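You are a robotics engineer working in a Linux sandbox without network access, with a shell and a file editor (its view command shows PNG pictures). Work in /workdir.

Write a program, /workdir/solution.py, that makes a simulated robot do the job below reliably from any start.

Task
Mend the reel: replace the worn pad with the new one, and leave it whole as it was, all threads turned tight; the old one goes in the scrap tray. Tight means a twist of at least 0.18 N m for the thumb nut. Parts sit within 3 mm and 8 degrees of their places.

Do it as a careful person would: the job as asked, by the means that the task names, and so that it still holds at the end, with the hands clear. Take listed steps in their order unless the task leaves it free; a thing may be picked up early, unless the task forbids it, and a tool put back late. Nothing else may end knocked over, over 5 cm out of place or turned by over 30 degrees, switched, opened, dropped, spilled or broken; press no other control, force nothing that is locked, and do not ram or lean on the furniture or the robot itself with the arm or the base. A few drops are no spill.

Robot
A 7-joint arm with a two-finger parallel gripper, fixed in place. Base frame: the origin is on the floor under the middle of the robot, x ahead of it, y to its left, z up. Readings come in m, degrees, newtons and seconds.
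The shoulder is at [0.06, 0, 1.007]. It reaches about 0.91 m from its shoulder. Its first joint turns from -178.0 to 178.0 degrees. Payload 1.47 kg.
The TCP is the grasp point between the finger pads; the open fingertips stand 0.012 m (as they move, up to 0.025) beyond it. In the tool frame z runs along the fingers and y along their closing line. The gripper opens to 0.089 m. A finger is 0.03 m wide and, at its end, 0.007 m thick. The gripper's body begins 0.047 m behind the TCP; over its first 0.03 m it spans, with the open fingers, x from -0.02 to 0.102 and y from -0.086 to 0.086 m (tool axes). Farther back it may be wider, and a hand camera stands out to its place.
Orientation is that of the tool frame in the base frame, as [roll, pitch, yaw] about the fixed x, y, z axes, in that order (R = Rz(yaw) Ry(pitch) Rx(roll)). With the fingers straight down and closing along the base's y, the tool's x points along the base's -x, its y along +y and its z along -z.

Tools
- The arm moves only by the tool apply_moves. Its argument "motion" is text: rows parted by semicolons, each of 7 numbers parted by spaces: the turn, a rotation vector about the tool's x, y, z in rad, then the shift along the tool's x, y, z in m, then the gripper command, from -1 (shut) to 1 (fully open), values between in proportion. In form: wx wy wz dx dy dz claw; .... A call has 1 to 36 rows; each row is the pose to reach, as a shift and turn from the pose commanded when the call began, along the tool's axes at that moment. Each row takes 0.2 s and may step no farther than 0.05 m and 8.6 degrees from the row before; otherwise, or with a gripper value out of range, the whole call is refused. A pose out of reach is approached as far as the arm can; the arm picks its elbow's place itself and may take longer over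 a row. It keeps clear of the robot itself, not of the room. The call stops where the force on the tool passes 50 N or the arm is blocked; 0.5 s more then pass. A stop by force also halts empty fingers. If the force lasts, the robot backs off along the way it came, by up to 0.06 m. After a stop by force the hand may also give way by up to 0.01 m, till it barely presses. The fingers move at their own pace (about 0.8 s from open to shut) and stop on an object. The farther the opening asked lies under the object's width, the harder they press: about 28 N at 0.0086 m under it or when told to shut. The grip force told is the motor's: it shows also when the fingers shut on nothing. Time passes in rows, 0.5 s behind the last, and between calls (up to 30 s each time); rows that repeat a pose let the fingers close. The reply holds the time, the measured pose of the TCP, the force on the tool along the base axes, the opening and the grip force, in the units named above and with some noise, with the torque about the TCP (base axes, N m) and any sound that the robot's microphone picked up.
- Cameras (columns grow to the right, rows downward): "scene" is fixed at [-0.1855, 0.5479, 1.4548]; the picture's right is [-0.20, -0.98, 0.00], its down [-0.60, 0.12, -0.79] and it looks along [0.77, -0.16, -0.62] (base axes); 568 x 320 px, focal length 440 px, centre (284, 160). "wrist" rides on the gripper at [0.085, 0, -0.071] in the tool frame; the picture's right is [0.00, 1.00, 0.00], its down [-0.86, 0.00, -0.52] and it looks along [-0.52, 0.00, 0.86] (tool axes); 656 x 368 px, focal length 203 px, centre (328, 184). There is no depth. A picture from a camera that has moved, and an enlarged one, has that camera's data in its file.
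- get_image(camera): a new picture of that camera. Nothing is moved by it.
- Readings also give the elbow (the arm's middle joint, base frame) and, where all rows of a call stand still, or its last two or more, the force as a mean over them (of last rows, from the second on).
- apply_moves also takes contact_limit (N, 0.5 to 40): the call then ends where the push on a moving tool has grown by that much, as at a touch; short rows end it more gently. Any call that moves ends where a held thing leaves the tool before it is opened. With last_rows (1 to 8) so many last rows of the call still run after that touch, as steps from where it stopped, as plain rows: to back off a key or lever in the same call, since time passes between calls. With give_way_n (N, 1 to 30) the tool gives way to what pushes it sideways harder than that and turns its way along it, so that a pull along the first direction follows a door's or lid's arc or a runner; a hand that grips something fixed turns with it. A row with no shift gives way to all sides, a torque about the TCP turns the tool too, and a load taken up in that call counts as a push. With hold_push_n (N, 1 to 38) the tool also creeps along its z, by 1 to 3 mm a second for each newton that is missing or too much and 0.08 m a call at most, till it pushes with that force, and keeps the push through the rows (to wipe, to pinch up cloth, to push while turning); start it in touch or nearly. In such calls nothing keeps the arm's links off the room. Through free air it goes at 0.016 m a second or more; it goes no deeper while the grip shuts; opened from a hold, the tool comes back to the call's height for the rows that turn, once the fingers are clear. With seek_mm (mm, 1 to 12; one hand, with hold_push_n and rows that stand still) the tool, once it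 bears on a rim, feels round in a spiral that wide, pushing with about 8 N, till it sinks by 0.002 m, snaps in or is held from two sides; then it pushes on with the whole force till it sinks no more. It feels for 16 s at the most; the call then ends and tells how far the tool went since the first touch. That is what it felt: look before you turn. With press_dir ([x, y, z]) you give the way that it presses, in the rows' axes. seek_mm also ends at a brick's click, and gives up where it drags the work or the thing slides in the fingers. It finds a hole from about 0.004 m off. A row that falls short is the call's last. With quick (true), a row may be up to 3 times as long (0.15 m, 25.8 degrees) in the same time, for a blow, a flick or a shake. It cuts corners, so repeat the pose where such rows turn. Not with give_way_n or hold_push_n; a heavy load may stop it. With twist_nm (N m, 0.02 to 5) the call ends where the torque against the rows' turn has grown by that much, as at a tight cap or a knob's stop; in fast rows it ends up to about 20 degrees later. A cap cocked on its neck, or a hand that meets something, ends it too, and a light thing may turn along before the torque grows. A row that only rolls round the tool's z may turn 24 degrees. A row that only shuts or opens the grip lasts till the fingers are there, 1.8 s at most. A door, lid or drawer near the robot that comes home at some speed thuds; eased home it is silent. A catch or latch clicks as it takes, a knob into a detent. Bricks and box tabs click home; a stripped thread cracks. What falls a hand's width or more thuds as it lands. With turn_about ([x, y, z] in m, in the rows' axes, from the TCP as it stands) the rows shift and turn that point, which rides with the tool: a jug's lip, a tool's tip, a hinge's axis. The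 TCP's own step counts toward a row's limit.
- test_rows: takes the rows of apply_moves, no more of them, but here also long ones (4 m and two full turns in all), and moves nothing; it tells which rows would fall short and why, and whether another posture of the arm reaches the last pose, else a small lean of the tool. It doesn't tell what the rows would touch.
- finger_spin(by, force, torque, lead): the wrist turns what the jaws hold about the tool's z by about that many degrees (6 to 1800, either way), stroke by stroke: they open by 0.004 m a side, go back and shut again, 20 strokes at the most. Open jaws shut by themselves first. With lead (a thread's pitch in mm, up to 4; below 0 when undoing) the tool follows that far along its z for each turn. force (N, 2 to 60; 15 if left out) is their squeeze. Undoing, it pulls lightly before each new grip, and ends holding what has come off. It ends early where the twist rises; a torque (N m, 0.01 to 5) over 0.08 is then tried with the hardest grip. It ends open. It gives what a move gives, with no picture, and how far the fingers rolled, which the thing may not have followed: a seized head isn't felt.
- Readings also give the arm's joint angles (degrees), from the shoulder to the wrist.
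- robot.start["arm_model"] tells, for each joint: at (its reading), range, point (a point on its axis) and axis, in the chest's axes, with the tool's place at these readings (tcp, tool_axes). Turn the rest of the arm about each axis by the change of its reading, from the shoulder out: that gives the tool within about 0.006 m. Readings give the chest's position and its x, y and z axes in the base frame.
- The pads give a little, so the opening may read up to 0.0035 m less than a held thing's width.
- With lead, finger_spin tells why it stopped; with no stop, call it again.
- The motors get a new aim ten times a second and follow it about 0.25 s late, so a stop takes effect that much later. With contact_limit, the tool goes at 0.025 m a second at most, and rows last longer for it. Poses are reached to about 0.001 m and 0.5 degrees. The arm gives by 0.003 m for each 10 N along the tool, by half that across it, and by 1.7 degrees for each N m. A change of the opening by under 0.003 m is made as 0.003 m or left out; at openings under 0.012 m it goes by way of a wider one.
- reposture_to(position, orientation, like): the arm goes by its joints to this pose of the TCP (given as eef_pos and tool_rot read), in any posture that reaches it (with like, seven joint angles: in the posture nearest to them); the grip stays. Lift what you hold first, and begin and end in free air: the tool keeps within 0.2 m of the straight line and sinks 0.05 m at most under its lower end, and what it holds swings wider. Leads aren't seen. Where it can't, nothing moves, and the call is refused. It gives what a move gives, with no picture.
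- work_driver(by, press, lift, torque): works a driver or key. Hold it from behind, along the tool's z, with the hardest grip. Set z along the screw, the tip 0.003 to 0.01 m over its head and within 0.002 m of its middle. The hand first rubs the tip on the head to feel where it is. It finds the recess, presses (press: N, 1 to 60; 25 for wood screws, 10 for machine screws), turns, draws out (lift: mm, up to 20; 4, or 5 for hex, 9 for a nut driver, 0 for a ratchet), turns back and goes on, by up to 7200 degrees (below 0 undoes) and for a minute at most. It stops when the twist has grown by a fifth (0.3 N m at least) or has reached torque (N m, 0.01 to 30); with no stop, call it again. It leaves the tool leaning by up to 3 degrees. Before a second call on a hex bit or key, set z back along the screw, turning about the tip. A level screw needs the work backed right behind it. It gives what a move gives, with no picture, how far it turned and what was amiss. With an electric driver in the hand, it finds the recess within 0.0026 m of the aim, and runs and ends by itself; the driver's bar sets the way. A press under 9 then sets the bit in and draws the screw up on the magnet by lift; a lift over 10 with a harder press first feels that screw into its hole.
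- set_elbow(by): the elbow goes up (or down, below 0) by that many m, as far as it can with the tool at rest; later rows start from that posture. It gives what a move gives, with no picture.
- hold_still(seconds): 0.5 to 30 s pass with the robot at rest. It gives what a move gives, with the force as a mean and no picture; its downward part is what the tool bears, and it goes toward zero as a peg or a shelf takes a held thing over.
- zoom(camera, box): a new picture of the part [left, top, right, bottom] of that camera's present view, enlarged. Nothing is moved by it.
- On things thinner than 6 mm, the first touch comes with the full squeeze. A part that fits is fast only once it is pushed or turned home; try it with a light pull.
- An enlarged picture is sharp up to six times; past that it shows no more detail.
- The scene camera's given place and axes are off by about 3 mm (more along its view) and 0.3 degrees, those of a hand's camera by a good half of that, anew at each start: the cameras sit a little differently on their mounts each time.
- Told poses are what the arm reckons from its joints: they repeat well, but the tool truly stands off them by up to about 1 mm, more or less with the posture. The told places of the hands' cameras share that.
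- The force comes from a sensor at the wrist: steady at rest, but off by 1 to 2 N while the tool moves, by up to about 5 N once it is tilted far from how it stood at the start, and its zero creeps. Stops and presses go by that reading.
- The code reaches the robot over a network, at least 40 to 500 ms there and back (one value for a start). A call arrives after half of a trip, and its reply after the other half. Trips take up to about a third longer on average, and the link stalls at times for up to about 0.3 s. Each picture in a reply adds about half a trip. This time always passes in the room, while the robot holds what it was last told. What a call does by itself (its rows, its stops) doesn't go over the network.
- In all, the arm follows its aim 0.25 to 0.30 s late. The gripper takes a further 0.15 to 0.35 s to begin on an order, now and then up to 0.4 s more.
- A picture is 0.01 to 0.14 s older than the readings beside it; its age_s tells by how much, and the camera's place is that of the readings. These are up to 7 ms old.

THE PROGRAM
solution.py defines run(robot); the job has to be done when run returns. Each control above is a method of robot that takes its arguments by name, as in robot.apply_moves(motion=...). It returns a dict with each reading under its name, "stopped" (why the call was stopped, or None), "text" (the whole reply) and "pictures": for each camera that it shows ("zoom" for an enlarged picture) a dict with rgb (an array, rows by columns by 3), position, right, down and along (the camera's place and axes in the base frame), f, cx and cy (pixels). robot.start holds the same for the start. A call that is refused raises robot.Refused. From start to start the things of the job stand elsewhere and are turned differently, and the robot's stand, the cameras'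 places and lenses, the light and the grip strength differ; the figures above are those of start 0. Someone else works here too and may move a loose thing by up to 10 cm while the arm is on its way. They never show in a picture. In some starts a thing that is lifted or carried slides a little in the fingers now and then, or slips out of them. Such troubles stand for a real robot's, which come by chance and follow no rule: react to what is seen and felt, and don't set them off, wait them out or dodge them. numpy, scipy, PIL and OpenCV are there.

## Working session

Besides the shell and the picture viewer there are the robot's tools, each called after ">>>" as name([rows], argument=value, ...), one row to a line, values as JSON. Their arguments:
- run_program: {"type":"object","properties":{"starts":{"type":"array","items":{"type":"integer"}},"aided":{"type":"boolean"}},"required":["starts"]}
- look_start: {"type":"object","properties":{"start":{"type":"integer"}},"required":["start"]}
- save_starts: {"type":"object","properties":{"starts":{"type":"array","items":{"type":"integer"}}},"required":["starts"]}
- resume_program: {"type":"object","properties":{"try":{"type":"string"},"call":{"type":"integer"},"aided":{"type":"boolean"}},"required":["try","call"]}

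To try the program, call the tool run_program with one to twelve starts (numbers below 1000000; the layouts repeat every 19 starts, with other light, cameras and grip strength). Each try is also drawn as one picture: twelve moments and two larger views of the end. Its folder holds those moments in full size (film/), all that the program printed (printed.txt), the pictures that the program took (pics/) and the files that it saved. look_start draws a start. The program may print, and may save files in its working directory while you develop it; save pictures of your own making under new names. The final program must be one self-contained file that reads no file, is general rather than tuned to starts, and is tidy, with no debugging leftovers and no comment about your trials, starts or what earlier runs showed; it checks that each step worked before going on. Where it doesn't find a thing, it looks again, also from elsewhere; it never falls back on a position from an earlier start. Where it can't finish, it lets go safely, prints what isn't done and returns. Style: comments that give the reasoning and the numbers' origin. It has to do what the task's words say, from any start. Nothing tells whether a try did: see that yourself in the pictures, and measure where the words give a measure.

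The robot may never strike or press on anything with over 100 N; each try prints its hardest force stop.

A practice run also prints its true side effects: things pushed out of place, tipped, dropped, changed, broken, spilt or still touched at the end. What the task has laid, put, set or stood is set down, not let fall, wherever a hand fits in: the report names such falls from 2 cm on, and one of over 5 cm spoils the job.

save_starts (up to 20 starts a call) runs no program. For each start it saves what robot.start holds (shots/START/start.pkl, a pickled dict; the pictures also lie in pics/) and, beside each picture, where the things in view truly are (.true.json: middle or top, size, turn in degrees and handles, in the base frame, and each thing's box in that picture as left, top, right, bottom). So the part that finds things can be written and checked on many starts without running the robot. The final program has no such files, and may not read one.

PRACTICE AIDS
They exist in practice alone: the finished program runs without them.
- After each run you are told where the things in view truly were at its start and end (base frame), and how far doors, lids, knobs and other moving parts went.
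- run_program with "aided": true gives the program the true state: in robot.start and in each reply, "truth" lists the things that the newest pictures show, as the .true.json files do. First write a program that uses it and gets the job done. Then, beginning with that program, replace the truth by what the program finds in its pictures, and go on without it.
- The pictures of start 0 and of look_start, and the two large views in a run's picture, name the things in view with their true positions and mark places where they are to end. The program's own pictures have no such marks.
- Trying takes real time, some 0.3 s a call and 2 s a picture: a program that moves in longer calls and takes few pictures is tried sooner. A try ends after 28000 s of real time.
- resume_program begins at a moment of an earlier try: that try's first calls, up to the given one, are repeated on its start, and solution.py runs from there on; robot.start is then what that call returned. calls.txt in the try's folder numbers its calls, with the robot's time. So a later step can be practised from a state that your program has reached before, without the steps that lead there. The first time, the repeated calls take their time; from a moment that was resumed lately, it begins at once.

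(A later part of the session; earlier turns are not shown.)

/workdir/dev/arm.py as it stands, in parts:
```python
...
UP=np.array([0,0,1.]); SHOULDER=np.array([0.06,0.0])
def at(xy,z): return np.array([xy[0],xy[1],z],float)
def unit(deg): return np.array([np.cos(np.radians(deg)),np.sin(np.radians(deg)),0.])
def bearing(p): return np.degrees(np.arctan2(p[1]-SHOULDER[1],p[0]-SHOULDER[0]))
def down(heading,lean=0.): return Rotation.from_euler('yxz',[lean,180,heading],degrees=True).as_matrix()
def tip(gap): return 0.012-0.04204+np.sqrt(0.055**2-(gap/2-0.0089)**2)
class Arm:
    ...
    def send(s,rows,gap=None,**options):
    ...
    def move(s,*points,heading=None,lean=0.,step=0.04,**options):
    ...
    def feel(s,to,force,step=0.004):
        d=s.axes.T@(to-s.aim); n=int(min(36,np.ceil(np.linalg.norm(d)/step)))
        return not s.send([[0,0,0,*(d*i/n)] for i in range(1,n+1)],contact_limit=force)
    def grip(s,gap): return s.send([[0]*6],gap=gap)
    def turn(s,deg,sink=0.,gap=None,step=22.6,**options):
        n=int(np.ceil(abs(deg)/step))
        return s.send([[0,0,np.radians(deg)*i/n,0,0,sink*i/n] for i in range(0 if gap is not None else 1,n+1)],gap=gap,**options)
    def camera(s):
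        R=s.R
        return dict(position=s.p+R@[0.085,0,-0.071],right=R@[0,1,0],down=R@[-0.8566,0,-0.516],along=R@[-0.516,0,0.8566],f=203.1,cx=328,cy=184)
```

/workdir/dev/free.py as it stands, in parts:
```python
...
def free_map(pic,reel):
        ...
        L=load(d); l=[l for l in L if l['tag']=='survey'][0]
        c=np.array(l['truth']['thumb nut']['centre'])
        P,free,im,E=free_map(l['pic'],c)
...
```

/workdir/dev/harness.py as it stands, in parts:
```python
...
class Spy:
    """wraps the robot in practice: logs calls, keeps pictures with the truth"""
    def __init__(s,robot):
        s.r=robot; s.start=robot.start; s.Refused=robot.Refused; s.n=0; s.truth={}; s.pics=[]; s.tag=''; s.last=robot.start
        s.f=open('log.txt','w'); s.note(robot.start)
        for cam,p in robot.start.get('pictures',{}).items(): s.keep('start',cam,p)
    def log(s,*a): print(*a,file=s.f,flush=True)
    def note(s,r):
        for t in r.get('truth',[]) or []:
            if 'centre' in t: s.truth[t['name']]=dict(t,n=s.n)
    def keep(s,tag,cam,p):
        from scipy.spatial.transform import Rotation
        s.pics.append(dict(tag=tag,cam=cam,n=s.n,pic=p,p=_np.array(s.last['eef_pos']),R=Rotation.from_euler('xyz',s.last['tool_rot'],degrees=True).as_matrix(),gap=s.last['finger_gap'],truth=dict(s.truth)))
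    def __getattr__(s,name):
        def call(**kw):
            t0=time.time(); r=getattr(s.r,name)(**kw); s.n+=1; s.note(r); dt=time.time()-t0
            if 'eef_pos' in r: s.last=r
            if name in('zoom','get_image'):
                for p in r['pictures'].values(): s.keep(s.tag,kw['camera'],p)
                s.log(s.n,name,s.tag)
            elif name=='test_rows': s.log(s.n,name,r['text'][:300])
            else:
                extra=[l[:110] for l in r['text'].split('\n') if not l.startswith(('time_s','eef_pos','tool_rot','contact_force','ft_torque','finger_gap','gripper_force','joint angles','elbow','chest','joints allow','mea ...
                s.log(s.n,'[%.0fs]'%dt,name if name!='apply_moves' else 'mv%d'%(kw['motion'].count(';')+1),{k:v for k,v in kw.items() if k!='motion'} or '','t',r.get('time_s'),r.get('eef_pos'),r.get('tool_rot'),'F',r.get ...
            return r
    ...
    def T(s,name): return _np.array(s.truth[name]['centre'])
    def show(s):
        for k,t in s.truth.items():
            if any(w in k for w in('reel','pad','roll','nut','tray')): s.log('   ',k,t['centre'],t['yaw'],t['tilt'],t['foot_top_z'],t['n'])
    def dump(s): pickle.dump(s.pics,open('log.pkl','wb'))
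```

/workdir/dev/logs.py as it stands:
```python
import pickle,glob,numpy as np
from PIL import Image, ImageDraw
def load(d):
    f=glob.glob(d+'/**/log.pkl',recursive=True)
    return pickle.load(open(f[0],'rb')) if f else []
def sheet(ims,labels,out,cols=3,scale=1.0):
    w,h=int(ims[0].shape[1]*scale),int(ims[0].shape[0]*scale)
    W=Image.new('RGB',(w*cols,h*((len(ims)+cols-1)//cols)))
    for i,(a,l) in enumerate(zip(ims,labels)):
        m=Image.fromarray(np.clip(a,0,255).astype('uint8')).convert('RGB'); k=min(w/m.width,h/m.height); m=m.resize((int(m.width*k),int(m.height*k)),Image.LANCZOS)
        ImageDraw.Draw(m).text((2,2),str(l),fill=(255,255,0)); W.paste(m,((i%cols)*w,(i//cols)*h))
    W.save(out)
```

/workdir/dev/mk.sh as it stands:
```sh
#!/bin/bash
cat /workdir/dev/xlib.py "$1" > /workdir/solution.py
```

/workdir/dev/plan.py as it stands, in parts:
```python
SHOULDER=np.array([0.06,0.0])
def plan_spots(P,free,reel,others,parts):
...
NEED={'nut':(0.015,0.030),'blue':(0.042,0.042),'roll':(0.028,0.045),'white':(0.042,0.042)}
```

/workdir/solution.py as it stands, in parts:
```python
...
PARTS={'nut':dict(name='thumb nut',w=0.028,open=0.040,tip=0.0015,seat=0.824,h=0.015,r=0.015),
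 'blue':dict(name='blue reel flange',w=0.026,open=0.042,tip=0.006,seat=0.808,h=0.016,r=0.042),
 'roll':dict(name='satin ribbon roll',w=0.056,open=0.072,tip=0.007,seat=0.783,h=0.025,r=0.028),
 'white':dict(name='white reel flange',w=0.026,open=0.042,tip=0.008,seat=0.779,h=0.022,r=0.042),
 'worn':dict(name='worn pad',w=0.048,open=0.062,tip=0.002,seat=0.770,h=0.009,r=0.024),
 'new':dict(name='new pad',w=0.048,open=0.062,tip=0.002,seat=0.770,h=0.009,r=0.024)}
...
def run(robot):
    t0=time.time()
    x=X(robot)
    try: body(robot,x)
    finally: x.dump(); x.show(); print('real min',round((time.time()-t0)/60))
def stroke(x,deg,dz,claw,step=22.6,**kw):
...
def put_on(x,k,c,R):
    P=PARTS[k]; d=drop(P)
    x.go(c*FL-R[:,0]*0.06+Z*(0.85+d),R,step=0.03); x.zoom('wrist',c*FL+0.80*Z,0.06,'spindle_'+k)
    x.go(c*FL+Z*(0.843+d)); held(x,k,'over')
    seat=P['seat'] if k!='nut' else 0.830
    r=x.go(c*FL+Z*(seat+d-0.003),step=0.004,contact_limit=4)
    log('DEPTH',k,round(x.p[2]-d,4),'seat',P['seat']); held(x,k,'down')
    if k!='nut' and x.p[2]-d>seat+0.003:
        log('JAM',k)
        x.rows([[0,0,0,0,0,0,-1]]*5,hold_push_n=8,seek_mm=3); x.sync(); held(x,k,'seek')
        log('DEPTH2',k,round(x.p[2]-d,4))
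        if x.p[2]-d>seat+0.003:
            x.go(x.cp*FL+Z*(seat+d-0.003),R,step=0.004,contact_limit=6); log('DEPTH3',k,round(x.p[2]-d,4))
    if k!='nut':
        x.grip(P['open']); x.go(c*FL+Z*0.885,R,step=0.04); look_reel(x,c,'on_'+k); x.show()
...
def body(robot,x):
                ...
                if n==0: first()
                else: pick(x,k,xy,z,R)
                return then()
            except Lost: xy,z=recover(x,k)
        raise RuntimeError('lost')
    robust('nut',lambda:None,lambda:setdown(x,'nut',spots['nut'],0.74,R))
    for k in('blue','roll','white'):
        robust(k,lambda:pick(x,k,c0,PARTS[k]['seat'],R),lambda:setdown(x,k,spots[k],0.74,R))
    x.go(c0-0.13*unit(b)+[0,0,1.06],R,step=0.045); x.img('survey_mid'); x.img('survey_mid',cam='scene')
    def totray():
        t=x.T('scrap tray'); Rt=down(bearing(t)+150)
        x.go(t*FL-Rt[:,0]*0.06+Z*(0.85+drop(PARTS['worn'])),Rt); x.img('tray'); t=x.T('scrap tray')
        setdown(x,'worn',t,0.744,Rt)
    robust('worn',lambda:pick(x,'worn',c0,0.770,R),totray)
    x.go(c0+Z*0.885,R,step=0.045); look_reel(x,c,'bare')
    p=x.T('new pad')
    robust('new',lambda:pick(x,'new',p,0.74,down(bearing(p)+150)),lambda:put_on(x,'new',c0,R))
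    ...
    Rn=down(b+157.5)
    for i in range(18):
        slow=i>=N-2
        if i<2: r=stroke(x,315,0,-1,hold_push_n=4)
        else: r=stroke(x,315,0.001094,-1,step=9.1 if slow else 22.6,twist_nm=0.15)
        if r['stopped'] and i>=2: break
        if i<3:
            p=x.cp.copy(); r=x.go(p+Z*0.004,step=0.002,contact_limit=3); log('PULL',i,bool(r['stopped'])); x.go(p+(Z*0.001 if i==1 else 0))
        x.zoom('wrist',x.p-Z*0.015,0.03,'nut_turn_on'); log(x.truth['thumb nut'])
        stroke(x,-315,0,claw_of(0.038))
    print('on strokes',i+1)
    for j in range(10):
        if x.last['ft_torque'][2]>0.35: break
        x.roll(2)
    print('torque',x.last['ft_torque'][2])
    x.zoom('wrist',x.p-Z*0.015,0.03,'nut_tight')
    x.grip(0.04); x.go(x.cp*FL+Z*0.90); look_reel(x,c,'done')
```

```bash
cd /workdir; cat > dev/e7.py <<'E'
PARTS={'nut':dict(name='thumb nut',w=0.029,open=0.040,tip=0.003,seat=0.824,h=0.015,r=0.015),
 'blue':dict(name='blue reel flange',w=0.030,open=0.046,tip=0.0065,seat=0.808,h=0.016,r=0.042),
 'roll':dict(name='satin ribbon roll',w=0.056,open=0.070,tip=0.006,seat=0.783,h=0.025,r=0.028),
 'white':dict(name='white reel flange',w=0.024,open=0.040,tip=0.007,seat=0.779,h=0.022,r=0.042),
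 'worn':dict(name='worn pad',w=0.048,open=0.062,tip=0.002,seat=0.770,h=0.009,r=0.024),
 'new':dict(name='new pad',w=0.048,open=0.062,tip=0.002,seat=0.770,h=0.009,r=0.024)}
def drop(P): return tip(P['w'])+P['tip']
class Lost(Exception): pass
class J:
    def __init__(s,spy): s.s=spy; s.a=Arm(spy); s.log=spy.log
    def zoom(s,P,half,tag):
        c=s.a.camera(); d=np.array(P)-c['position']; z=d@c['along']
        u=c['cx']+c['f']*(d@c['right'])/z; v=c['cy']+c['f']*(d@c['down'])/z
        W,H=656,368; h=min(c['f']*half/z,H/2); w=h*W/H; u=np.clip(u,w,W-w); v=np.clip(v,h,H-h)
        s.s.tag=tag; return s.s.zoom(camera='wrist',box=[int(u-w),int(v-h),int(u+w),int(v+h)])['pictures']['zoom']
    def img(s,tag,cam='wrist'):
        s.s.tag=tag; return s.s.get_image(camera=cam)['pictures'][cam]
    def held(s,k,tag):
        P=PARTS[k]; a=s.a
        if a.gap<0.6*P['w']: raise Lost()
        s.zoom(a.p-UP*(drop(P)-P['h']/2),max(P['r']*1.25,0.027),tag+'_'+k)
        t=s.s.truth.get(P['name']); off=np.array(t['centre'])-UP*P['h']/2-a.p
        s.log('INHAND',k,tag,np.round(a.R.T@(off+UP*drop(P))*1000,1),t['tilt'],t['n'])
        return off
    def heading_at(s,xy):
        b=bearing(xy); best=None
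        for rel in np.arange(-155,156,5):
            R=down(b+rel); q=(at(s.c,0)-at(xy,0))@R
            gap=np.hypot(max(-0.02-q[0],q[0]-0.102,0),max(abs(q[1])-0.086,0))-0.042
            cost=100*max(0,0.015-gap)+abs(b+rel-s.h0)/1000+0.1*(1+np.cos(np.radians(rel)))
            if best is None or cost<best[0]: best=(cost,b+rel)
        return best[1]
    def carry(s,k,xy,z,h):
        a=s.a; d=drop(PARTS[k]); A=a.aim.copy(); B=at(xy,z+d)
        n=int(np.ceil(np.linalg.norm((B-A)[:2])/0.02))+1; pts=[]
        for t in np.linspace(0,1,n):
            p=A+t*(B-A); r=np.linalg.norm((p-s.c)[:2])
            pts.append(at(p,d+np.interp(r,[0.105,0.135],[0.848,0.785])))
        a.move(*pts,B,heading=h,step=0.025)
    def pick(s,k,xy,z,h):
        P=PARTS[k]; a=s.a
        for i in range(4):
            a.move(at(a.aim,max(a.aim[2],0.885)),at(xy,0.885),heading=h,gap=P['open'])
            s.zoom(at(xy,z+P['h']/2),0.065,'above_'+k)
            if z<0.76:
                a.move(at(xy,z+P['h']+0.035)); s.zoom(at(xy,z+P['h']/2),P['r']+0.012,'low_'+k)
            if P['name'] in s.s.truth and np.linalg.norm((s.s.T(P['name'])-at(xy,0))[:2])>0.0017:
                s.log('MOVED',k,xy,s.s.T(P['name'])); s.img('moved_'+k); xy=s.s.T(P['name']); continue
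            break
        if a.feel(at(xy,z+drop(P)),5): s.log('TOUCH on approach',k)
        s.zoom(at(xy,z+P['h']/2),max(P['r']*1.25,0.027),'pre_'+k)
        a.grip(0.0); s.held(k,'held')
        if a.feel(at(xy,(0.848 if z>0.76 else 0.77)+drop(P)),6): s.log('SNAG',k)
        s.held(k,'lifted')
    def setdown(s,k,xy,z,h):
        P=PARTS[k]; a=s.a
        s.carry(k,xy,z+0.025,h); off=s.held(k,'carried')
        a.feel(at(xy,z+drop(P)-0.004),3); s.log('SET',k,round(a.p[2]-drop(P),4))
        if a.gap<0.6*P['w']: raise Lost()
        a.grip(P['open']); a.move(at(xy,0.885)); s.zoom(at(xy,z+P['h']/2),0.065,'parked_'+k); s.s.show()
    def put_on(s,k,h):
        P=PARTS[k]; a=s.a; d=drop(P)
        s.carry(k,s.c+(-0.07*unit(h) if 1 else 0),0.848,h); s.zoom(at(s.c,0.80),0.06,'spindle_'+k)
        s.c=s.s.T('reel base'); off=s.held(k,'near'); off=at(off,0)*(np.linalg.norm(off[:2])>0.0016)
        a.move(at(s.c,0.843+d)-off,step=0.02); s.held(k,'over')
        seat=P['seat'] if k!='nut' else 0.829
        a.feel(at(s.c,seat+d-0.003)-off,4)
        s.log('DEPTH',k,round(a.p[2]-d,4),'seat',P['seat']); s.held(k,'down')
        if k!='nut' and a.p[2]-d>seat+0.002:
            s.log('JAM',k)
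            a.send([[0]*6]*5,hold_push_n=6,seek_mm=3); s.held(k,'seek'); s.log('DEPTH2',k,round(a.p[2]-d,4))
            if a.p[2]-d>seat+0.002:
                a.feel(at(a.aim,seat+d-0.003),8); s.log('DEPTH3',k,round(a.p[2]-d,4))
        if k!='nut':
            a.grip(P['open']); a.move(at(s.c,0.885)); s.zoom(at(s.c,0.80),0.065,'on_'+k); s.s.show()
    def recover(s,k):
        a=s.a; s.log('LOST',k); print('lost',k); a.grip(0.089); s.img('lost_'+k)
        a.move(at(a.aim,0.89),s.survey,heading=s.h0); s.img('lost_'+k); s.img('lost_'+k,'scene'); s.s.show()
        t=s.s.truth[PARTS[k]['name']]; p=np.array(t['centre']); print(t['centre'],t['tilt'])
        if np.linalg.norm(p[:2]-SHOULDER)<0.68:
            for dh in(150,90,-150):
                a.move(at(p,0.90),heading=bearing(p)+dh); s.zoom(p,0.065,'lostnear_'+k)
        if t['tilt']>8: raise RuntimeError('tilted')
        return p,t['foot_top_z'][0]
    def robust(s,k,first,then):
        for n in range(3):
            try:
                if n==0: first()
                else: s.pick(k,xy,z,s.heading_at(xy) if z<0.76 else s.h0)
                return then()
            except Lost: xy,z=s.recover(k)
        raise RuntimeError('lost')
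    def body(s):
        a=s.a; S=s.s; s.c=c=S.T('thumb nut'); b=bearing(c); s.h0=h0=b+155
        s.survey=at(c,1.06)-0.14*unit(b)
        a.move(s.survey,heading=h0); pic=s.img('survey')
        P,free,_,_=free_map(pic,c)
        tot,spots=plan_spots(P,free,c,[(S.T(n),r) for n,r in(('new pad',0.05),('scrap tray',0.1)) if n in S.truth],NEED)
        a.move(at(c,0.90)); s.zoom(at(c,0.812),0.05,'cal')
        for i in range(3):
            a.turn(104); s.zoom(at(c,0.812),0.05,'cal')
        P=PARTS['nut']; a.move(at(c,0.824+drop(P)),gap=0.038)
        s.zoom(c,0.03,'nut_pre')
        for i in range(16):
            a.turn(-315,-0.001094,gap=0)
            if i>=5:
                p=a.aim.copy(); stuck=a.feel(p+UP*0.005,3,step=0.002)
                s.log('PULL',i,stuck)
                if not stuck: break
                a.move(p)
            a.turn(315,gap=0.038)
        print('strokes',i+1); N=i+1
        a.move(at(c,0.848+drop(P))); s.held('nut','lifted')
        s.robust('nut',lambda:None,lambda:s.setdown('nut',spots['nut'],0.74,s.heading_at(spots['nut'])))
        for k in('blue','roll','white'):
            s.robust(k,lambda:s.pick(k,S.T('reel base'),PARTS[k]['seat'],h0),lambda:s.setdown(k,spots[k],0.74,s.heading_at(spots[k])))
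        a.move(s.survey,heading=h0); s.img('survey_mid'); s.img('survey_mid','scene')
        def totray():
            t=S.T('scrap tray'); ht=s.heading_at(t)
            s.carry('worn',t-unit(ht)*0.06,0.82,ht); s.img('tray'); t=S.T('scrap tray')
            s.setdown('worn',t,0.744,ht)
        s.robust('worn',lambda:s.pick('worn',S.T('reel base'),0.770,h0),totray)
        p=S.T('new pad')
        s.robust('new',lambda:s.pick('new',p,0.74,s.heading_at(p)),lambda:s.put_on('new',h0))
        for k in('white','roll','blue'):
            s.robust(k,lambda:s.pick(k,spots[k],0.74,s.heading_at(spots[k])),lambda:s.put_on(k,h0))
        s.robust('nut',lambda:s.pick('nut',spots['nut'],0.74,s.heading_at(spots['nut'])),lambda:s.put_on('nut',b+157.5))
        for i in range(16):
            slow=i>=N-2
            if i<2: ok=a.turn(315,0,gap=0,hold_push_n=4)
            else: ok=a.turn(315,0.001094,gap=0,step=9.1 if slow else 22.6,twist_nm=0.15)
            if not ok and i>=2: break
            if i<3:
                p=a.aim.copy(); stuck=a.feel(p+UP*0.004,3,step=0.002); s.log('PULL',i,stuck); a.move(p+(UP*0.001 if i==1 else 0))
            s.zoom(a.p-UP*0.018,0.03,'nut_turn_on'); s.log(S.truth['thumb nut'])
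            a.turn(-315,gap=0.038)
        print('on strokes',i+1)
        for j in range(10):
            if a.read['ft_torque'][2]>0.35: break
            a.turn(2)
        print('torque',a.read['ft_torque'][2])
        s.zoom(a.p-UP*0.018,0.03,'nut_tight')
        a.grip(0.04); a.move(at(a.aim,0.90)); s.zoom(at(s.c,0.812),0.05,'done')
        a.move(s.survey,heading=h0); s.img('end')
def run(robot):
    t0=time.time(); spy=Spy(robot)
    try: J(spy).body()
    except Exception as e: spy.log(traceback.format_exc()); print('EXC',repr(e))
    spy.dump(); spy.show(); print('real min',round((time.time()-t0)/60))
E
(cat dev/harness.py dev/arm.py; sed '/^if __name__/,$d' dev/free.py; cat dev/plan.py dev/e7.py) > solution.py; python -c "import solution"
cat > dev/fake.py <<'E'
"""kinematic stand-in to smoke-test a program before the slow simulator"""
import numpy as np,pickle,sys,importlib.util,os
from scipy.spatial.transform import Rotation as Rot
sys.path.insert(0,'/workdir/dev')
from logs import load
class Fake:
    class Refused(Exception): pass
    def __init__(s,run):
        L=load(run); s.pic=[l for l in L if l['tag']=='survey'][0]['pic']; s.truth=list([l for l in L if l['tag']=='survey'][0]['truth'].values())
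        s.truth.append(dict(s.truth[0],name='worn pad'))
        s.p=np.array([0.372,0.122,1.04]); s.R=Rot.from_euler('xyz',[180,0,180],degrees=True); s.gap=0.089; s.start=s.reply(); s.start['pictures']={}
    def reply(s): return {'eef_pos':s.p.round(4).tolist(),'tool_rot':s.R.as_euler('xyz',degrees=True).round(1).tolist(),'finger_gap':s.gap,'contact_force':[0,0,0],'ft_torque':[0,0,0],'joint angles':[0]*7,'stopped':None,'text':'','truth':s.truth}
    def apply_moves(s,motion,**k):
        rows=np.array([[float(v) for v in r.split()] for r in motion.split(';')]); assert 1<=len(rows)<=36 and np.isfinite(rows).all()
        pr=np.zeros(7)
        for r in rows:
            assert np.linalg.norm(r[3:6]-pr[3:6])<=0.05
            d=np.degrees((Rot.from_rotvec(pr[:3]).inv()*Rot.from_rotvec(r[:3])).as_rotvec()); assert np.linalg.norm(d)<=(24 if np.linalg.norm(d[:2])<1e-3 else 8.6),d
            pr=r
        s.p=s.p+s.R.apply(pr[3:6]); s.R=s.R*Rot.from_rotvec(pr[:3]); s.gap=max((pr[6]+1)/2*0.089,0.05); return s.reply()
    def zoom(s,**k): return dict(pictures={'zoom':s.pic},truth=s.truth,stopped=None,text='')
    def get_image(s,camera): return dict(pictures={camera:s.pic},truth=s.truth,stopped=None,text='')
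os.chdir('/tmp'); sp=importlib.util.spec_from_file_location('sol','/workdir/solution.py'); m=importlib.util.module_from_spec(sp); sp.loader.exec_module(m)
m.run(Fake('/workdir/runs/009_start19'))
E
python dev/fake.py; tail -20 /tmp/log.txt | cut -c1-200
```

```text
strokes 6
on strokes 16
torque 0
real min 0
274 [0s] mv1  t None [0.5016, 0.5982, 0.8394] [-180.0, 0.0, -156.9] F [0, 0, 0] T [0, 0, 0] gap 0.05 None j7 0  ['']
275 [0s] mv1  t None [0.5016, 0.5982, 0.8394] [-180.0, 0.0, -158.9] F [0, 0, 0] T [0, 0, 0] gap 0.05 None j7 0  ['']
276 [0s] mv1  t None [0.5016, 0.5982, 0.8394] [-180.0, 0.0, -160.9] F [0, 0, 0] T [0, 0, 0] gap 0.05 None j7 0  ['']
277 [0s] mv1  t None [0.5016, 0.5982, 0.8394] [-180.0, 0.0, -162.9] F [0, 0, 0] T [0, 0, 0] gap 0.05 None j7 0  ['']
278 [0s] mv1  t None [0.5016, 0.5982, 0.8394] [-180.0, 0.0, -164.9] F [0, 0, 0] T [0, 0, 0] gap 0.05 None j7 0  ['']
279 [0s] mv1  t None [0.5016, 0.5982, 0.8394] [-180.0, 0.0, -166.9] F [0, 0, 0] T [0, 0, 0] gap 0.05 None j7 0  ['']
280 zoom nut_tight
281 [0s] mv1  t None [0.5016, 0.5982, 0.8394] [-180.0, 0.0, -166.9] F [0, 0, 0] T [0, 0, 0] gap 0.05 None j7 0  ['']
282 [0s] mv2  t None [0.5016, 0.5982, 0.9] [-180.0, 0.0, -166.9] F [0, 0, 0] T [0, 0, 0] gap 0.05 None j7 0  ['']
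283 zoom done
284 [0s] mv7  t None [0.364, 0.4444, 1.06] [180.0, 0.0, -149.3] F [0, 0, 0] T [0, 0, 0] gap 0.05 None j7 0  ['']
285 get_image end
    reel base [0.443, 0.56, 0.789] -80.0 0 [0.74, 0.838] 285
    new pad [0.553, 0.438, 0.744] 175.0 0 [0.74, 0.749] 285
    white reel flange [0.443, 0.56, 0.79] -80.0 0 [0.779, 0.801] 285
    satin ribbon roll [0.443, 0.56, 0.795] -80.0 0 [0.783, 0.808] 285
    blue reel flange [0.443, 0.56, 0.816] -80.0 0 [0.808, 0.824] 285
    thumb nut [0.443, 0.56, 0.831] -80.0 0 [0.824, 0.839] 285
    scrap tray [0.602, 0.305, 0.75] -30.0 0 [0.74, 0.76] 285
    worn pad [0.443, 0.56, 0.789] -80.0 0 [0.74, 0.838] 285
```

>>> run_program(starts=[21,23,26,27,28,29,33,35,38,39,50,55], aided=true)

```text
start 21: the program ran to its end; ended at 378 s after 204 calls; force stops 0; side effects: none; picture: runs/010_start21/film.png
truly, at the start (base frame, m): reel base middle [0.436, 0.534, 0.789], turned -52.0 degrees; new pad middle [0.244, 0.553, 0.744], turned 88.0 degrees; white reel flange middle [0.436, 0.534, 0.79], turned -52.0 degrees; satin ribbon roll middle [0.436, 0.534, 0.795], turned -52.0 degrees; blue reel flange middle [0.436, 0.534, 0.816], turned -52.0 degrees; thumb nut middle [0.436, 0.534, 0.831], turned -52.0 degrees; scrap tray top [0.444, 0.283, 0.744], turned 116.0 degrees; green serger cone middle [-0.035, 0.771, 0.787], turned -135.0 degrees
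truly, at the end (base frame, m): reel base middle [0.436, 0.534, 0.789], turned -52.0 degrees; white reel flange middle [0.436, 0.533, 0.79], turned -59.0 degrees; satin ribbon roll middle [0.437, 0.533, 0.795], turned -52.0 degrees; blue reel flange middle [0.506, 0.581, 0.757], turned -36.0 degrees; thumb nut middle [0.298, 0.397, 0.747], turned -6.0 degrees; worn pad middle [0.445, 0.284, 0.748], turned -70.0 degrees; scrap tray top [0.444, 0.283, 0.744], turned 116.0 degrees; leaflet middle [0.506, 0.76, 0.873], turned -40.0 degrees; scrap tray middle [0.444, 0.283, 0.75], turned 116.0 degrees; pink blossom middle [0.658, 0.262, 0.744], turned -135.0 degrees; leaf pair middle [0.583, 0.194, 0.744], turned -70.0 degrees; flower center middle [0.527, 0.145, 0.748], turned -135.0 degrees
strokes 7
lost nut
[0.298, 0.397, 0.747] 0
EXC Refused('row 1 steps farther than a row can; nothing moved')
real min 28

start 23: the program ran to its end; ended at 408 s after 232 calls; force stops 0; side effects: none; picture: runs/010_start23/film.png
truly, at the start (base frame, m): reel base middle [0.298, 0.462, 0.789], turned -83.0 degrees; new pad middle [0.502, 0.437, 0.744], turned 32.0 degrees; white reel flange middle [0.298, 0.462, 0.79], turned -83.0 degrees; satin ribbon roll middle [0.298, 0.462, 0.795], turned -83.0 degrees; blue reel flange middle [0.298, 0.462, 0.816], turned -83.0 degrees; thumb nut middle [0.298, 0.462, 0.831], turned -83.0 degrees; scrap tray top [0.553, 0.248, 0.744], turned -166.0 degrees; green serger cone middle [0.035, 0.7, 0.787], turned -135.0 degrees
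truly, at the end (base frame, m): reel base middle [0.298, 0.462, 0.789], turned -83.0 degrees; white reel flange middle [0.299, 0.462, 0.79], turned -80.0 degrees; blue reel flange middle [0.299, 0.462, 0.816], turned -82.0 degrees; thumb nut middle [0.298, 0.462, 0.831], turned -49.0 degrees; worn pad middle [0.553, 0.248, 0.748], turned -119.0 degrees; scrap tray top [0.553, 0.248, 0.744], turned -166.0 degrees
strokes 7
on strokes 7
torque 0.41
real min 35

start 26: the program ran to its end; ended at 394 s after 232 calls; force stops 0; side effects: none; picture: runs/010_start26/film.png
truly, at the start (base frame, m): reel base middle [0.174, 0.567, 0.789], turned -15.0 degrees; new pad middle [0.382, 0.456, 0.744], turned -85.0 degrees; white reel flange middle [0.174, 0.567, 0.79], turned -15.0 degrees; satin ribbon roll middle [0.174, 0.567, 0.795], turned -15.0 degrees; blue reel flange middle [0.174, 0.567, 0.816], turned -15.0 degrees; thumb nut middle [0.174, 0.567, 0.831], turned -15.0 degrees; scrap tray top [0.439, 0.286, 0.744], turned -65.0 degrees; green serger cone middle [-0.106, 0.7, 0.787], turned -135.0 degrees; thread mast middle [0.014, 0.82, 0.835], turned -135.0 degrees
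truly, at the end (base frame, m): reel base middle [0.174, 0.567, 0.789], turned -15.0 degrees; white reel flange middle [0.174, 0.567, 0.79], turned -14.0 degrees; satin ribbon roll middle [0.175, 0.567, 0.795], turned -21.0 degrees; blue reel flange middle [0.174, 0.567, 0.816], turned -14.0 degrees; thumb nut middle [0.174, 0.567, 0.831], turned 23.0 degrees; worn pad middle [0.439, 0.287, 0.748], turned -55.0 degrees; scrap tray top [0.439, 0.286, 0.744], turned -65.0 degrees; leaflet middle [0.437, 0.632, 0.873], turned -46.0 degrees
strokes 7
on strokes 7
torque 0.37
real min 36

start 27: the program ran to its end; ended at 410 s after 231 calls; force stops 0; side effects: none; picture: runs/010_start27/film.png
truly, at the start (base frame, m): reel base middle [0.342, 0.54, 0.789], turned -27.0 degrees; new pad middle [0.408, 0.364, 0.744], turned -92.0 degrees; white reel flange middle [0.342, 0.54, 0.79], turned -27.0 degrees; satin ribbon roll middle [0.342, 0.54, 0.795], turned -27.0 degrees; blue reel flange middle [0.342, 0.54, 0.816], turned -27.0 degrees; thumb nut middle [0.342, 0.54, 0.831], turned -27.0 degrees; scrap tray top [0.552, 0.29, 0.744], turned -35.0 degrees; scrap tray middle [0.552, 0.29, 0.75], turned -35.0 degrees
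truly, at the end (base frame, m): reel base middle [0.342, 0.54, 0.789], turned -27.0 degrees; white reel flange middle [0.343, 0.54, 0.79], turned -29.0 degrees; satin ribbon roll middle [0.344, 0.539, 0.795], turned -27.0 degrees; blue reel flange middle [0.342, 0.54, 0.816], turned -30.0 degrees; thumb nut middle [0.342, 0.54, 0.831], turned 7.0 degrees; worn pad middle [0.552, 0.29, 0.748], turned -61.0 degrees; scrap tray top [0.552, 0.29, 0.744], turned -35.0 degrees; leaflet middle [0.55, 0.664, 0.873], turned -38.0 degrees; scrap tray middle [0.552, 0.29, 0.75], turned -35.0 degrees
strokes 7
on strokes 7
torque 0.36
real min 36

start 28: the program ran to its end; ended at 393 s after 240 calls; force stops 0; side effects: none; picture: runs/010_start28/film.png
truly, at the start (base frame, m): reel base middle [0.236, 0.421, 0.789], turned -107.0 degrees; new pad middle [0.469, 0.107, 0.744], turned 97.0 degrees; white reel flange middle [0.236, 0.421, 0.79], turned -107.0 degrees; blue reel flange middle [0.236, 0.421, 0.816], turned -107.0 degrees; thumb nut middle [0.236, 0.421, 0.831], turned -107.0 degrees; scrap tray top [0.474, 0.294, 0.744], turned 2.0 degrees; scrap tray middle [0.474, 0.294, 0.75], turned 2.0 degrees; flower center middle [0.527, 0.004, 0.748], turned -135.0 degrees
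truly, at the end (base frame, m): reel base middle [0.236, 0.42, 0.789], turned -108.0 degrees; white reel flange middle [0.236, 0.42, 0.79], turned -113.0 degrees; blue reel flange middle [0.236, 0.42, 0.816], turned -109.0 degrees; thumb nut middle [0.236, 0.42, 0.831], turned -80.0 degrees; worn pad middle [0.474, 0.294, 0.748], turned -140.0 degrees; scrap tray top [0.474, 0.294, 0.744], turned 2.0 degrees; scrap tray middle [0.474, 0.294, 0.75], turned 2.0 degrees
strokes 7
on strokes 7
torque 0.38
real min 36

start 29: the program ran to its end; ended at 435 s after 246 calls; force stops 0; side effects: none; picture: runs/010_start29/film.png
truly, at the start (base frame, m): reel base middle [0.297, 0.518, 0.789], turned -40.0 degrees; new pad middle [0.45, 0.296, 0.744], turned 82.0 degrees; white reel flange middle [0.297, 0.518, 0.79], turned -40.0 degrees; satin ribbon roll middle [0.297, 0.518, 0.795], turned -40.0 degrees; blue reel flange middle [0.297, 0.518, 0.816], turned -40.0 degrees; thumb nut middle [0.297, 0.518, 0.831], turned -40.0 degrees; scrap tray top [0.52, 0.439, 0.744], turned -137.0 degrees; flower center middle [0.597, 0.145, 0.748], turned -135.0 degrees; leaf pair middle [0.651, 0.085, 0.744], turned -35.0 degrees; leaf pair middle [0.654, 0.195, 0.744], turned -70.0 degrees
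truly, at the end (base frame, m): reel base middle [0.297, 0.517, 0.789], turned -40.0 degrees; white reel flange middle [0.298, 0.516, 0.79], turned -34.0 degrees; satin ribbon roll middle [0.298, 0.516, 0.795], turned -23.0 degrees; blue reel flange middle [0.297, 0.516, 0.816], turned -28.0 degrees; thumb nut middle [0.297, 0.517, 0.831], turned -75.0 degrees; worn pad middle [0.519, 0.439, 0.748], turned -60.0 degrees; scrap tray top [0.52, 0.439, 0.744], turned -137.0 degrees; scrap tray middle [0.52, 0.439, 0.75], turned -137.0 degrees
strokes 7
on strokes 8
torque 0.37
real min 40

start 33: the program ran to its end; ended at 399 s after 237 calls; force stops 0; side effects: none; picture: runs/010_start33/film.png
truly, at the start (base frame, m): reel base middle [0.23, 0.472, 0.789], turned -57.0 degrees; new pad middle [0.335, 0.373, 0.744], turned 117.0 degrees; white reel flange middle [0.23, 0.472, 0.79], turned -57.0 degrees; satin ribbon roll middle [0.23, 0.472, 0.795], turned -57.0 degrees; blue reel flange middle [0.23, 0.472, 0.816], turned -57.0 degrees; thumb nut middle [0.23, 0.472, 0.831], turned -57.0 degrees; scrap tray top [0.483, 0.303, 0.744], turned -6.0 degrees; scrap tray middle [0.483, 0.303, 0.75], turned -6.0 degrees; leaf pair middle [0.583, 0.124, 0.744], turned -70.0 degrees; flower center middle [0.527, 0.074, 0.748], turned -135.0 degrees; pink blossom middle [0.658, 0.191, 0.744], turned -135.0 degrees; leaf pair middle [0.58, 0.014, 0.744], turned -35.0 degrees; flower center middle [0.647, 0.053, 0.748], turned -135.0 degrees; purple blossom middle [0.711, 0.117, 0.744], turned -118.0 degrees
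truly, at the end (base frame, m): reel base middle [0.23, 0.472, 0.789], turned -57.0 degrees; white reel flange middle [0.231, 0.472, 0.79], turned -59.0 degrees; satin ribbon roll middle [0.23, 0.473, 0.795], turned -58.0 degrees; blue reel flange middle [0.23, 0.472, 0.816], turned -58.0 degrees; thumb nut middle [0.23, 0.472, 0.831], turned -76.0 degrees; worn pad middle [0.484, 0.303, 0.748], turned -93.0 degrees; scrap tray top [0.483, 0.303, 0.744], turned -6.0 degrees; scrap tray middle [0.483, 0.303, 0.75], turned -6.0 degrees
strokes 7
on strokes 7
torque 0.4
real min 36

start 35: the program ran to its end; ended at 429 s after 239 calls; force stops 0; side effects: none; picture: runs/010_start35/film.png
truly, at the start (base frame, m): reel base middle [0.175, 0.459, 0.789], turned -27.0 degrees; new pad middle [0.298, 0.345, 0.744], turned 66.0 degrees; white reel flange middle [0.175, 0.459, 0.79], turned -27.0 degrees; satin ribbon roll middle [0.175, 0.459, 0.795], turned -27.0 degrees; blue reel flange middle [0.175, 0.459, 0.816], turned -27.0 degrees; thumb nut middle [0.175, 0.459, 0.831], turned -27.0 degrees; scrap tray top [0.502, 0.294, 0.744], turned 107.0 degrees; scrap tray middle [0.502, 0.294, 0.75], turned 107.0 degrees
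truly, at the end (base frame, m): reel base middle [0.175, 0.459, 0.789], turned -27.0 degrees; white reel flange middle [0.174, 0.46, 0.79], turned -23.0 degrees; satin ribbon roll middle [0.174, 0.459, 0.795], turned -26.0 degrees; blue reel flange middle [0.175, 0.46, 0.816], turned -23.0 degrees; thumb nut middle [0.175, 0.459, 0.831], turned 11.0 degrees; worn pad middle [0.501, 0.295, 0.748], turned -67.0 degrees; scrap tray top [0.502, 0.294, 0.744], turned 107.0 degrees
strokes 7
on strokes 7
torque 0.43
real min 38

start 38: the program ran to its end; ended at 495 s after 250 calls; force stops 0; side effects: none; picture: runs/010_start38/film.png
truly, at the start (base frame, m): reel base middle [0.443, 0.56, 0.789], turned -80.0 degrees; new pad middle [0.553, 0.438, 0.744], turned 175.0 degrees; white reel flange middle [0.443, 0.56, 0.79], turned -80.0 degrees; blue reel flange middle [0.443, 0.56, 0.816], turned -80.0 degrees; thumb nut middle [0.443, 0.56, 0.831], turned -80.0 degrees; scrap tray top [0.602, 0.305, 0.744], turned -30.0 degrees; thread mast middle [0.191, 0.785, 0.835], turned -135.0 degrees; green serger cone middle [0.071, 0.665, 0.787], turned -135.0 degrees
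truly, at the end (base frame, m): reel base middle [0.442, 0.558, 0.789], turned -81.0 degrees; white reel flange middle [0.441, 0.559, 0.79], turned -82.0 degrees; blue reel flange middle [0.442, 0.558, 0.816], turned -122.0 degrees; thumb nut middle [0.442, 0.558, 0.831], turned -95.0 degrees; worn pad middle [0.602, 0.305, 0.748], turned -102.0 degrees; scrap tray top [0.602, 0.305, 0.744], turned -30.0 degrees; leaflet middle [0.607, 0.695, 0.873], turned -45.0 degrees; scrap tray middle [0.602, 0.305, 0.75], turned -30.0 degrees; thread mast middle [0.191, 0.785, 0.835], turned -135.0 degrees
strokes 8
on strokes 7
torque 0.4
real min 47

start 39: the program ran to its end; ended at 404 s after 234 calls; force stops 1, the hardest at 50 N; side effects: none; picture: runs/010_start39/film.png
truly, at the start (base frame, m): reel base middle [0.404, 0.517, 0.789], turned -19.0 degrees; new pad middle [0.47, 0.274, 0.744], turned 122.0 degrees; white reel flange middle [0.404, 0.517, 0.79], turned -19.0 degrees; satin ribbon roll middle [0.404, 0.517, 0.795], turned -19.0 degrees; blue reel flange middle [0.404, 0.517, 0.816], turned -19.0 degrees; thumb nut middle [0.404, 0.517, 0.831], turned -19.0 degrees; scrap tray top [0.552, 0.365, 0.744], turned 147.0 degrees; green serger cone middle [0.071, 0.665, 0.787], turned -135.0 degrees
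truly, at the end (base frame, m): reel base middle [0.404, 0.517, 0.789], turned -19.0 degrees; white reel flange middle [0.404, 0.518, 0.79], turned -19.0 degrees; satin ribbon roll middle [0.404, 0.518, 0.795], turned -18.0 degrees; blue reel flange middle [0.405, 0.517, 0.816], turned -22.0 degrees; thumb nut middle [0.404, 0.517, 0.831], turned 0.0 degrees; worn pad middle [0.553, 0.365, 0.748], turned -38.0 degrees; scrap tray top [0.552, 0.365, 0.744], turned 147.0 degrees; scrap tray middle [0.552, 0.365, 0.75], turned 147.0 degrees
strokes 7
on strokes 7
torque 0.36
real min 36

start 50: the program ran to its end; ended at 430 s after 240 calls; force stops 0; side effects: none; picture: runs/010_start50/film.png
truly, at the start (base frame, m): reel base middle [0.344, 0.293, 0.789], turned -109.0 degrees; new pad middle [0.385, 0.135, 0.744], turned -138.0 degrees; white reel flange middle [0.344, 0.293, 0.79], turned -109.0 degrees; satin ribbon roll middle [0.344, 0.293, 0.795], turned -109.0 degrees; blue reel flange middle [0.344, 0.293, 0.816], turned -109.0 degrees; thumb nut middle [0.344, 0.293, 0.831], turned -109.0 degrees; scrap tray top [0.59, 0.233, 0.744], turned -41.0 degrees; thread mast middle [0.12, 0.714, 0.835], turned -135.0 degrees; green serger cone middle [0.0, 0.594, 0.787], turned -135.0 degrees
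truly, at the end (base frame, m): reel base middle [0.343, 0.292, 0.789], turned -109.0 degrees; white reel flange middle [0.343, 0.291, 0.79], turned -107.0 degrees; satin ribbon roll middle [0.343, 0.29, 0.795], turned -109.0 degrees; blue reel flange middle [0.343, 0.291, 0.816], turned -111.0 degrees; thumb nut middle [0.343, 0.292, 0.831], turned -107.0 degrees; worn pad middle [0.591, 0.233, 0.748], turned -137.0 degrees; scrap tray top [0.59, 0.233, 0.744], turned -41.0 degrees
strokes 7
on strokes 7
torque 0.23
real min 39

start 55: the program ran to its end; ended at 400 s after 245 calls; force stops 0; side effects: none; picture: runs/010_start55/film.png
truly, at the start (base frame, m): reel base middle [0.414, 0.596, 0.789], turned 25.0 degrees; new pad middle [0.342, 0.423, 0.744], turned 21.0 degrees; white reel flange middle [0.414, 0.596, 0.79], turned 25.0 degrees; blue reel flange middle [0.414, 0.596, 0.816], turned 25.0 degrees; thumb nut middle [0.414, 0.596, 0.831], turned 25.0 degrees; scrap tray top [0.587, 0.469, 0.744], turned -32.0 degrees; scrap tray middle [0.587, 0.469, 0.75], turned -32.0 degrees
truly, at the end (base frame, m): reel base middle [0.415, 0.596, 0.789], turned 25.0 degrees; white reel flange middle [0.415, 0.596, 0.79], turned 29.0 degrees; blue reel flange middle [0.415, 0.595, 0.816], turned 25.0 degrees; thumb nut middle [0.415, 0.596, 0.831], turned 40.0 degrees; worn pad middle [0.587, 0.469, 0.748], turned 8.0 degrees; scrap tray top [0.587, 0.469, 0.744], turned -32.0 degrees; scrap tray middle [0.587, 0.469, 0.75], turned -32.0 degrees
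strokes 7
on strokes 7
torque 0.44
real min 36
```

```bash
cd /workdir; for s in 21 23 26 27 28 29 33 35 38 39 50 55; do echo "== $s"; grep -h "^JAM\|^DEPTH\|^SNAG\|^TOUCH\|^MOVED\|^LOST\|^SET\|^PULL" runs/010_start$s/log.txt | sed 's/ seat.*//' | tr '\n' '|' | cut -c1-900; echo; grep -h INHAND runs/010_start$s/log.txt | python -c "
import sys,re
for l in sys.stdin:
    m=re.match(r'INHAND (\w+) (\w+) \[(.*)\] (\S+)',l); v=[float(x) for x in m[3].split()]
    if max(abs(v[0]),abs(v[1]))>1.7 or abs(v[2])>1.7 or float(m[4])>1: print('   ',l.strip())
"; done
```

```text
== 21
PULL 5 True|PULL 6 False|SET nut 0.7393|SET blue 0.7403|SET roll 0.7415|SET white 0.7401|SET worn 0.7443|DEPTH new 0.8204|JAM new|DEPTH2 new 0.7703|DEPTH white 0.8199|JAM white|DEPTH2 white 0.7787|DEPTH roll 0.8018|JAM roll|DEPTH2 roll 0.7838|DEPTH blue 0.8446|JAM blue|DEPTH2 blue 0.831|DEPTH3 blue 0.8199|LOST nut|

    INHAND roll held [-0.5  0.1  1.9] 0 56
== 23
PULL 5 True|PULL 6 False|SET nut 0.7405|SET blue 0.7398|SET roll 0.7397|SET white 0.7405|SET worn 0.744|DEPTH new 0.7703|DEPTH white 0.7782|DEPTH roll 0.7828|DEPTH blue 0.8075|DEPTH nut 0.8317|PULL 0 True|PULL 1 True|PULL 2 True|

    INHAND white near [ 1.9 -0.5 -0.2] 0 130
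== 26
PULL 5 True|PULL 6 False|SET nut 0.7396|SET blue 0.7402|SET roll 0.7403|SET white 0.7403|SET worn 0.7442|DEPTH new 0.8378|JAM new|DEPTH2 new 0.7702|DEPTH white 0.7789|DEPTH roll 0.7831|DEPTH blue 0.8074|DEPTH nut 0.8315|PULL 0 True|PULL 1 True|PULL 2 True|

== 27
PULL 5 True|PULL 6 False|SET nut 0.7407|SET blue 0.7397|SET roll 0.7397|SET white 0.74|SET worn 0.7442|DEPTH new 0.7697|DEPTH white 0.7791|DEPTH roll 0.7834|DEPTH blue 0.8082|DEPTH nut 0.8317|PULL 0 True|PULL 1 False|PULL 2 True|

== 28
PULL 5 True|PULL 6 False|SET nut 0.7405|SET blue 0.7402|SET roll 0.7406|SET white 0.7401|SET worn 0.744|DEPTH new 0.8206|JAM new|DEPTH2 new 0.7699|MOVED white [0.323 0.562] [0.36  0.527 0.751]|DEPTH white 0.8207|JAM white|DEPTH2 white 0.7788|DEPTH roll 0.7832|DEPTH blue 0.8078|DEPTH nut 0.832|PULL 0 True|PULL 1 True|PULL 2 True|

    INHAND nut over [-1.8 -0.1  0.2] 0 201
== 29
PULL 5 True|PULL 6 False|SET nut 0.7407|SET blue 0.7401|SET roll 0.7401|SET white 0.7394|SET worn 0.7441|DEPTH new 0.7701|MOVED white [0.582 0.281] [0.58  0.281 0.751]|DEPTH white 0.8204|JAM white|DEPTH2 white 0.7789|DEPTH roll 0.7887|JAM roll|DEPTH2 roll 0.7887|DEPTH3 roll 0.7886|DEPTH blue 0.8377|JAM blue|DEPTH2 blue 0.8065|DEPTH nut 0.8372|PULL 0 True|PULL 1 False|PULL 2 True|

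    INHAND worn carried [ 0.1 -1.2  2.4] 0 93
    INHAND roll over [-0.2  0.1  6.1] 0 159
    INHAND roll down [ 0.  -0.5  5.2] 0 161
    INHAND roll seek [-0.4 -0.2  5.2] 1 163
== 33
PULL 5 True|PULL 6 False|SET nut 0.7398|SET blue 0.7404|SET roll 0.7403|SET white 0.7398|SET worn 0.7442|DEPTH new 0.7696|DEPTH white 0.8206|JAM white|DEPTH2 white 0.779|DEPTH roll 0.783|DEPTH blue 0.8081|DEPTH nut 0.8381|PULL 0 True|PULL 1 True|PULL 2 True|

    INHAND blue held [-1.8 -0.3  0.3] 0 170
    INHAND blue lifted [-2.   0.3 -0.1] 0 172
    INHAND blue near [-1.8  0.1  0.2] 0 175
    INHAND blue over [-1.8 -0.1  0.5] 0 177
    INHAND blue down [-2.   0.6  0.1] 0 179
== 35
PULL 5 True|PULL 6 False|SET nut 0.7399|SET blue 0.7397|SET roll 0.7402|SET white 0.7408|SET worn 0.7441|DEPTH new 0.8204|JAM new|DEPTH2 new 0.7676|DEPTH white 0.8191|JAM white|DEPTH2 white 0.7774|DEPTH roll 0.7833|DEPTH blue 0.8204|JAM blue|DEPTH2 blue 0.8077|DEPTH nut 0.8311|PULL 0 True|PULL 1 True|PULL 2 True|

    INHAND new seek [-0.2  0.4 -1.9] 0 116
    INHAND white held [-3.3  0.3 -1.5] 0 127
    INHAND white lifted [-3.1 -0.2 -1.1] 0 129
    INHAND white near [-3.3 -0.2 -0.7] 0 132
    INHAND white over [-3.5  1.2 -1.3] 0 134
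    INHAND white down [-3.7  0.3 -1.9] 0 136
    INHAND white seek [-3.9  1.  -1.6] 0 138
== 38
PULL 5 True|PULL 6 True|PULL 7 False|SET nut 0.7403|SET blue 0.74|SET roll 0.7402|SET white 0.7399|SET worn 0.7443|DEPTH new 0.7699|DEPTH white 0.8388|JAM white|DEPTH2 white 0.7791|DEPTH roll 0.8011|JAM roll|DEPTH2 roll 0.7829|DEPTH blue 0.8104|JAM blue|DEPTH2 blue 0.8103|DEPTH3 blue 0.8102|DEPTH nut 0.8373|PULL 0 False|PULL 1 False|PULL 2 True|

    INHAND new near [-2.  -0.4 -0.3] 0 117
    INHAND blue near [0.1 0.2 2.9] 0 184
    INHAND blue over [0.1 0.1 2.9] 0 186
    INHAND blue down [0.2 0.2 2.4] 0 188
    INHAND blue seek [ 0.6 -0.2  2.3] 0 190
    INHAND nut lifted [-1.6  0.2  6.2] 1 204
    INHAND nut near [-1.8  0.1  6.5] 1 207
    INHAND nut over [-1.3  0.2  6.4] 2 209
    INHAND nut down [-1.5 -0.5  5.8] 0 211
== 39
PULL 5 True|PULL 6 False|SET nut 0.74|SET blue 0.7405|SET roll 0.7407|SET white 0.74|SET worn 0.7451|DEPTH new 0.7703|DEPTH white 0.7791|DEPTH roll 0.8006|JAM roll|DEPTH2 roll 0.7829|DEPTH blue 0.8193|JAM blue|DEPTH2 blue 0.8063|DEPTH nut 0.8322|PULL 0 True|PULL 1 True|PULL 2 True|

    INHAND roll over [-1.9  0.  -0.5] 0 152
== 50
PULL 5 True|PULL 6 False|SET nut 0.7406|SET blue 0.7404|SET roll 0.7405|SET white 0.7402|SET worn 0.7446|DEPTH new 0.8204|JAM new|DEPTH2 new 0.7693|DEPTH white 0.8375|JAM white|DEPTH2 white 0.7789|DEPTH roll 0.783|DEPTH blue 0.808|DEPTH nut 0.8373|PULL 0 True|PULL 1 True|PULL 2 True|

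    INHAND nut down [-1.1 -0.4 -0.2] 4 198
== 55
PULL 5 True|PULL 6 False|SET nut 0.7406|SET blue 0.7402|SET roll 0.7398|SET white 0.7397|SET worn 0.7453|DEPTH new 0.7693|DEPTH white 0.7786|MOVED roll [0.438 0.458] [0.439 0.456 0.752]|DEPTH roll 0.7832|DEPTH blue 0.8209|JAM blue|DEPTH2 blue 0.8081|DEPTH nut 0.8314|PULL 0 False|PULL 1 True|PULL 2 True|

    INHAND roll near [-2.7 -0.  -0.1] 0 161
    INHAND roll over [-2.5  0.  -0.4] 0 163
    INHAND roll down [-1.8  0.1 -0.3] 0 165
    INHAND blue near [-0.5 -1.8  0.3] 0 181
```

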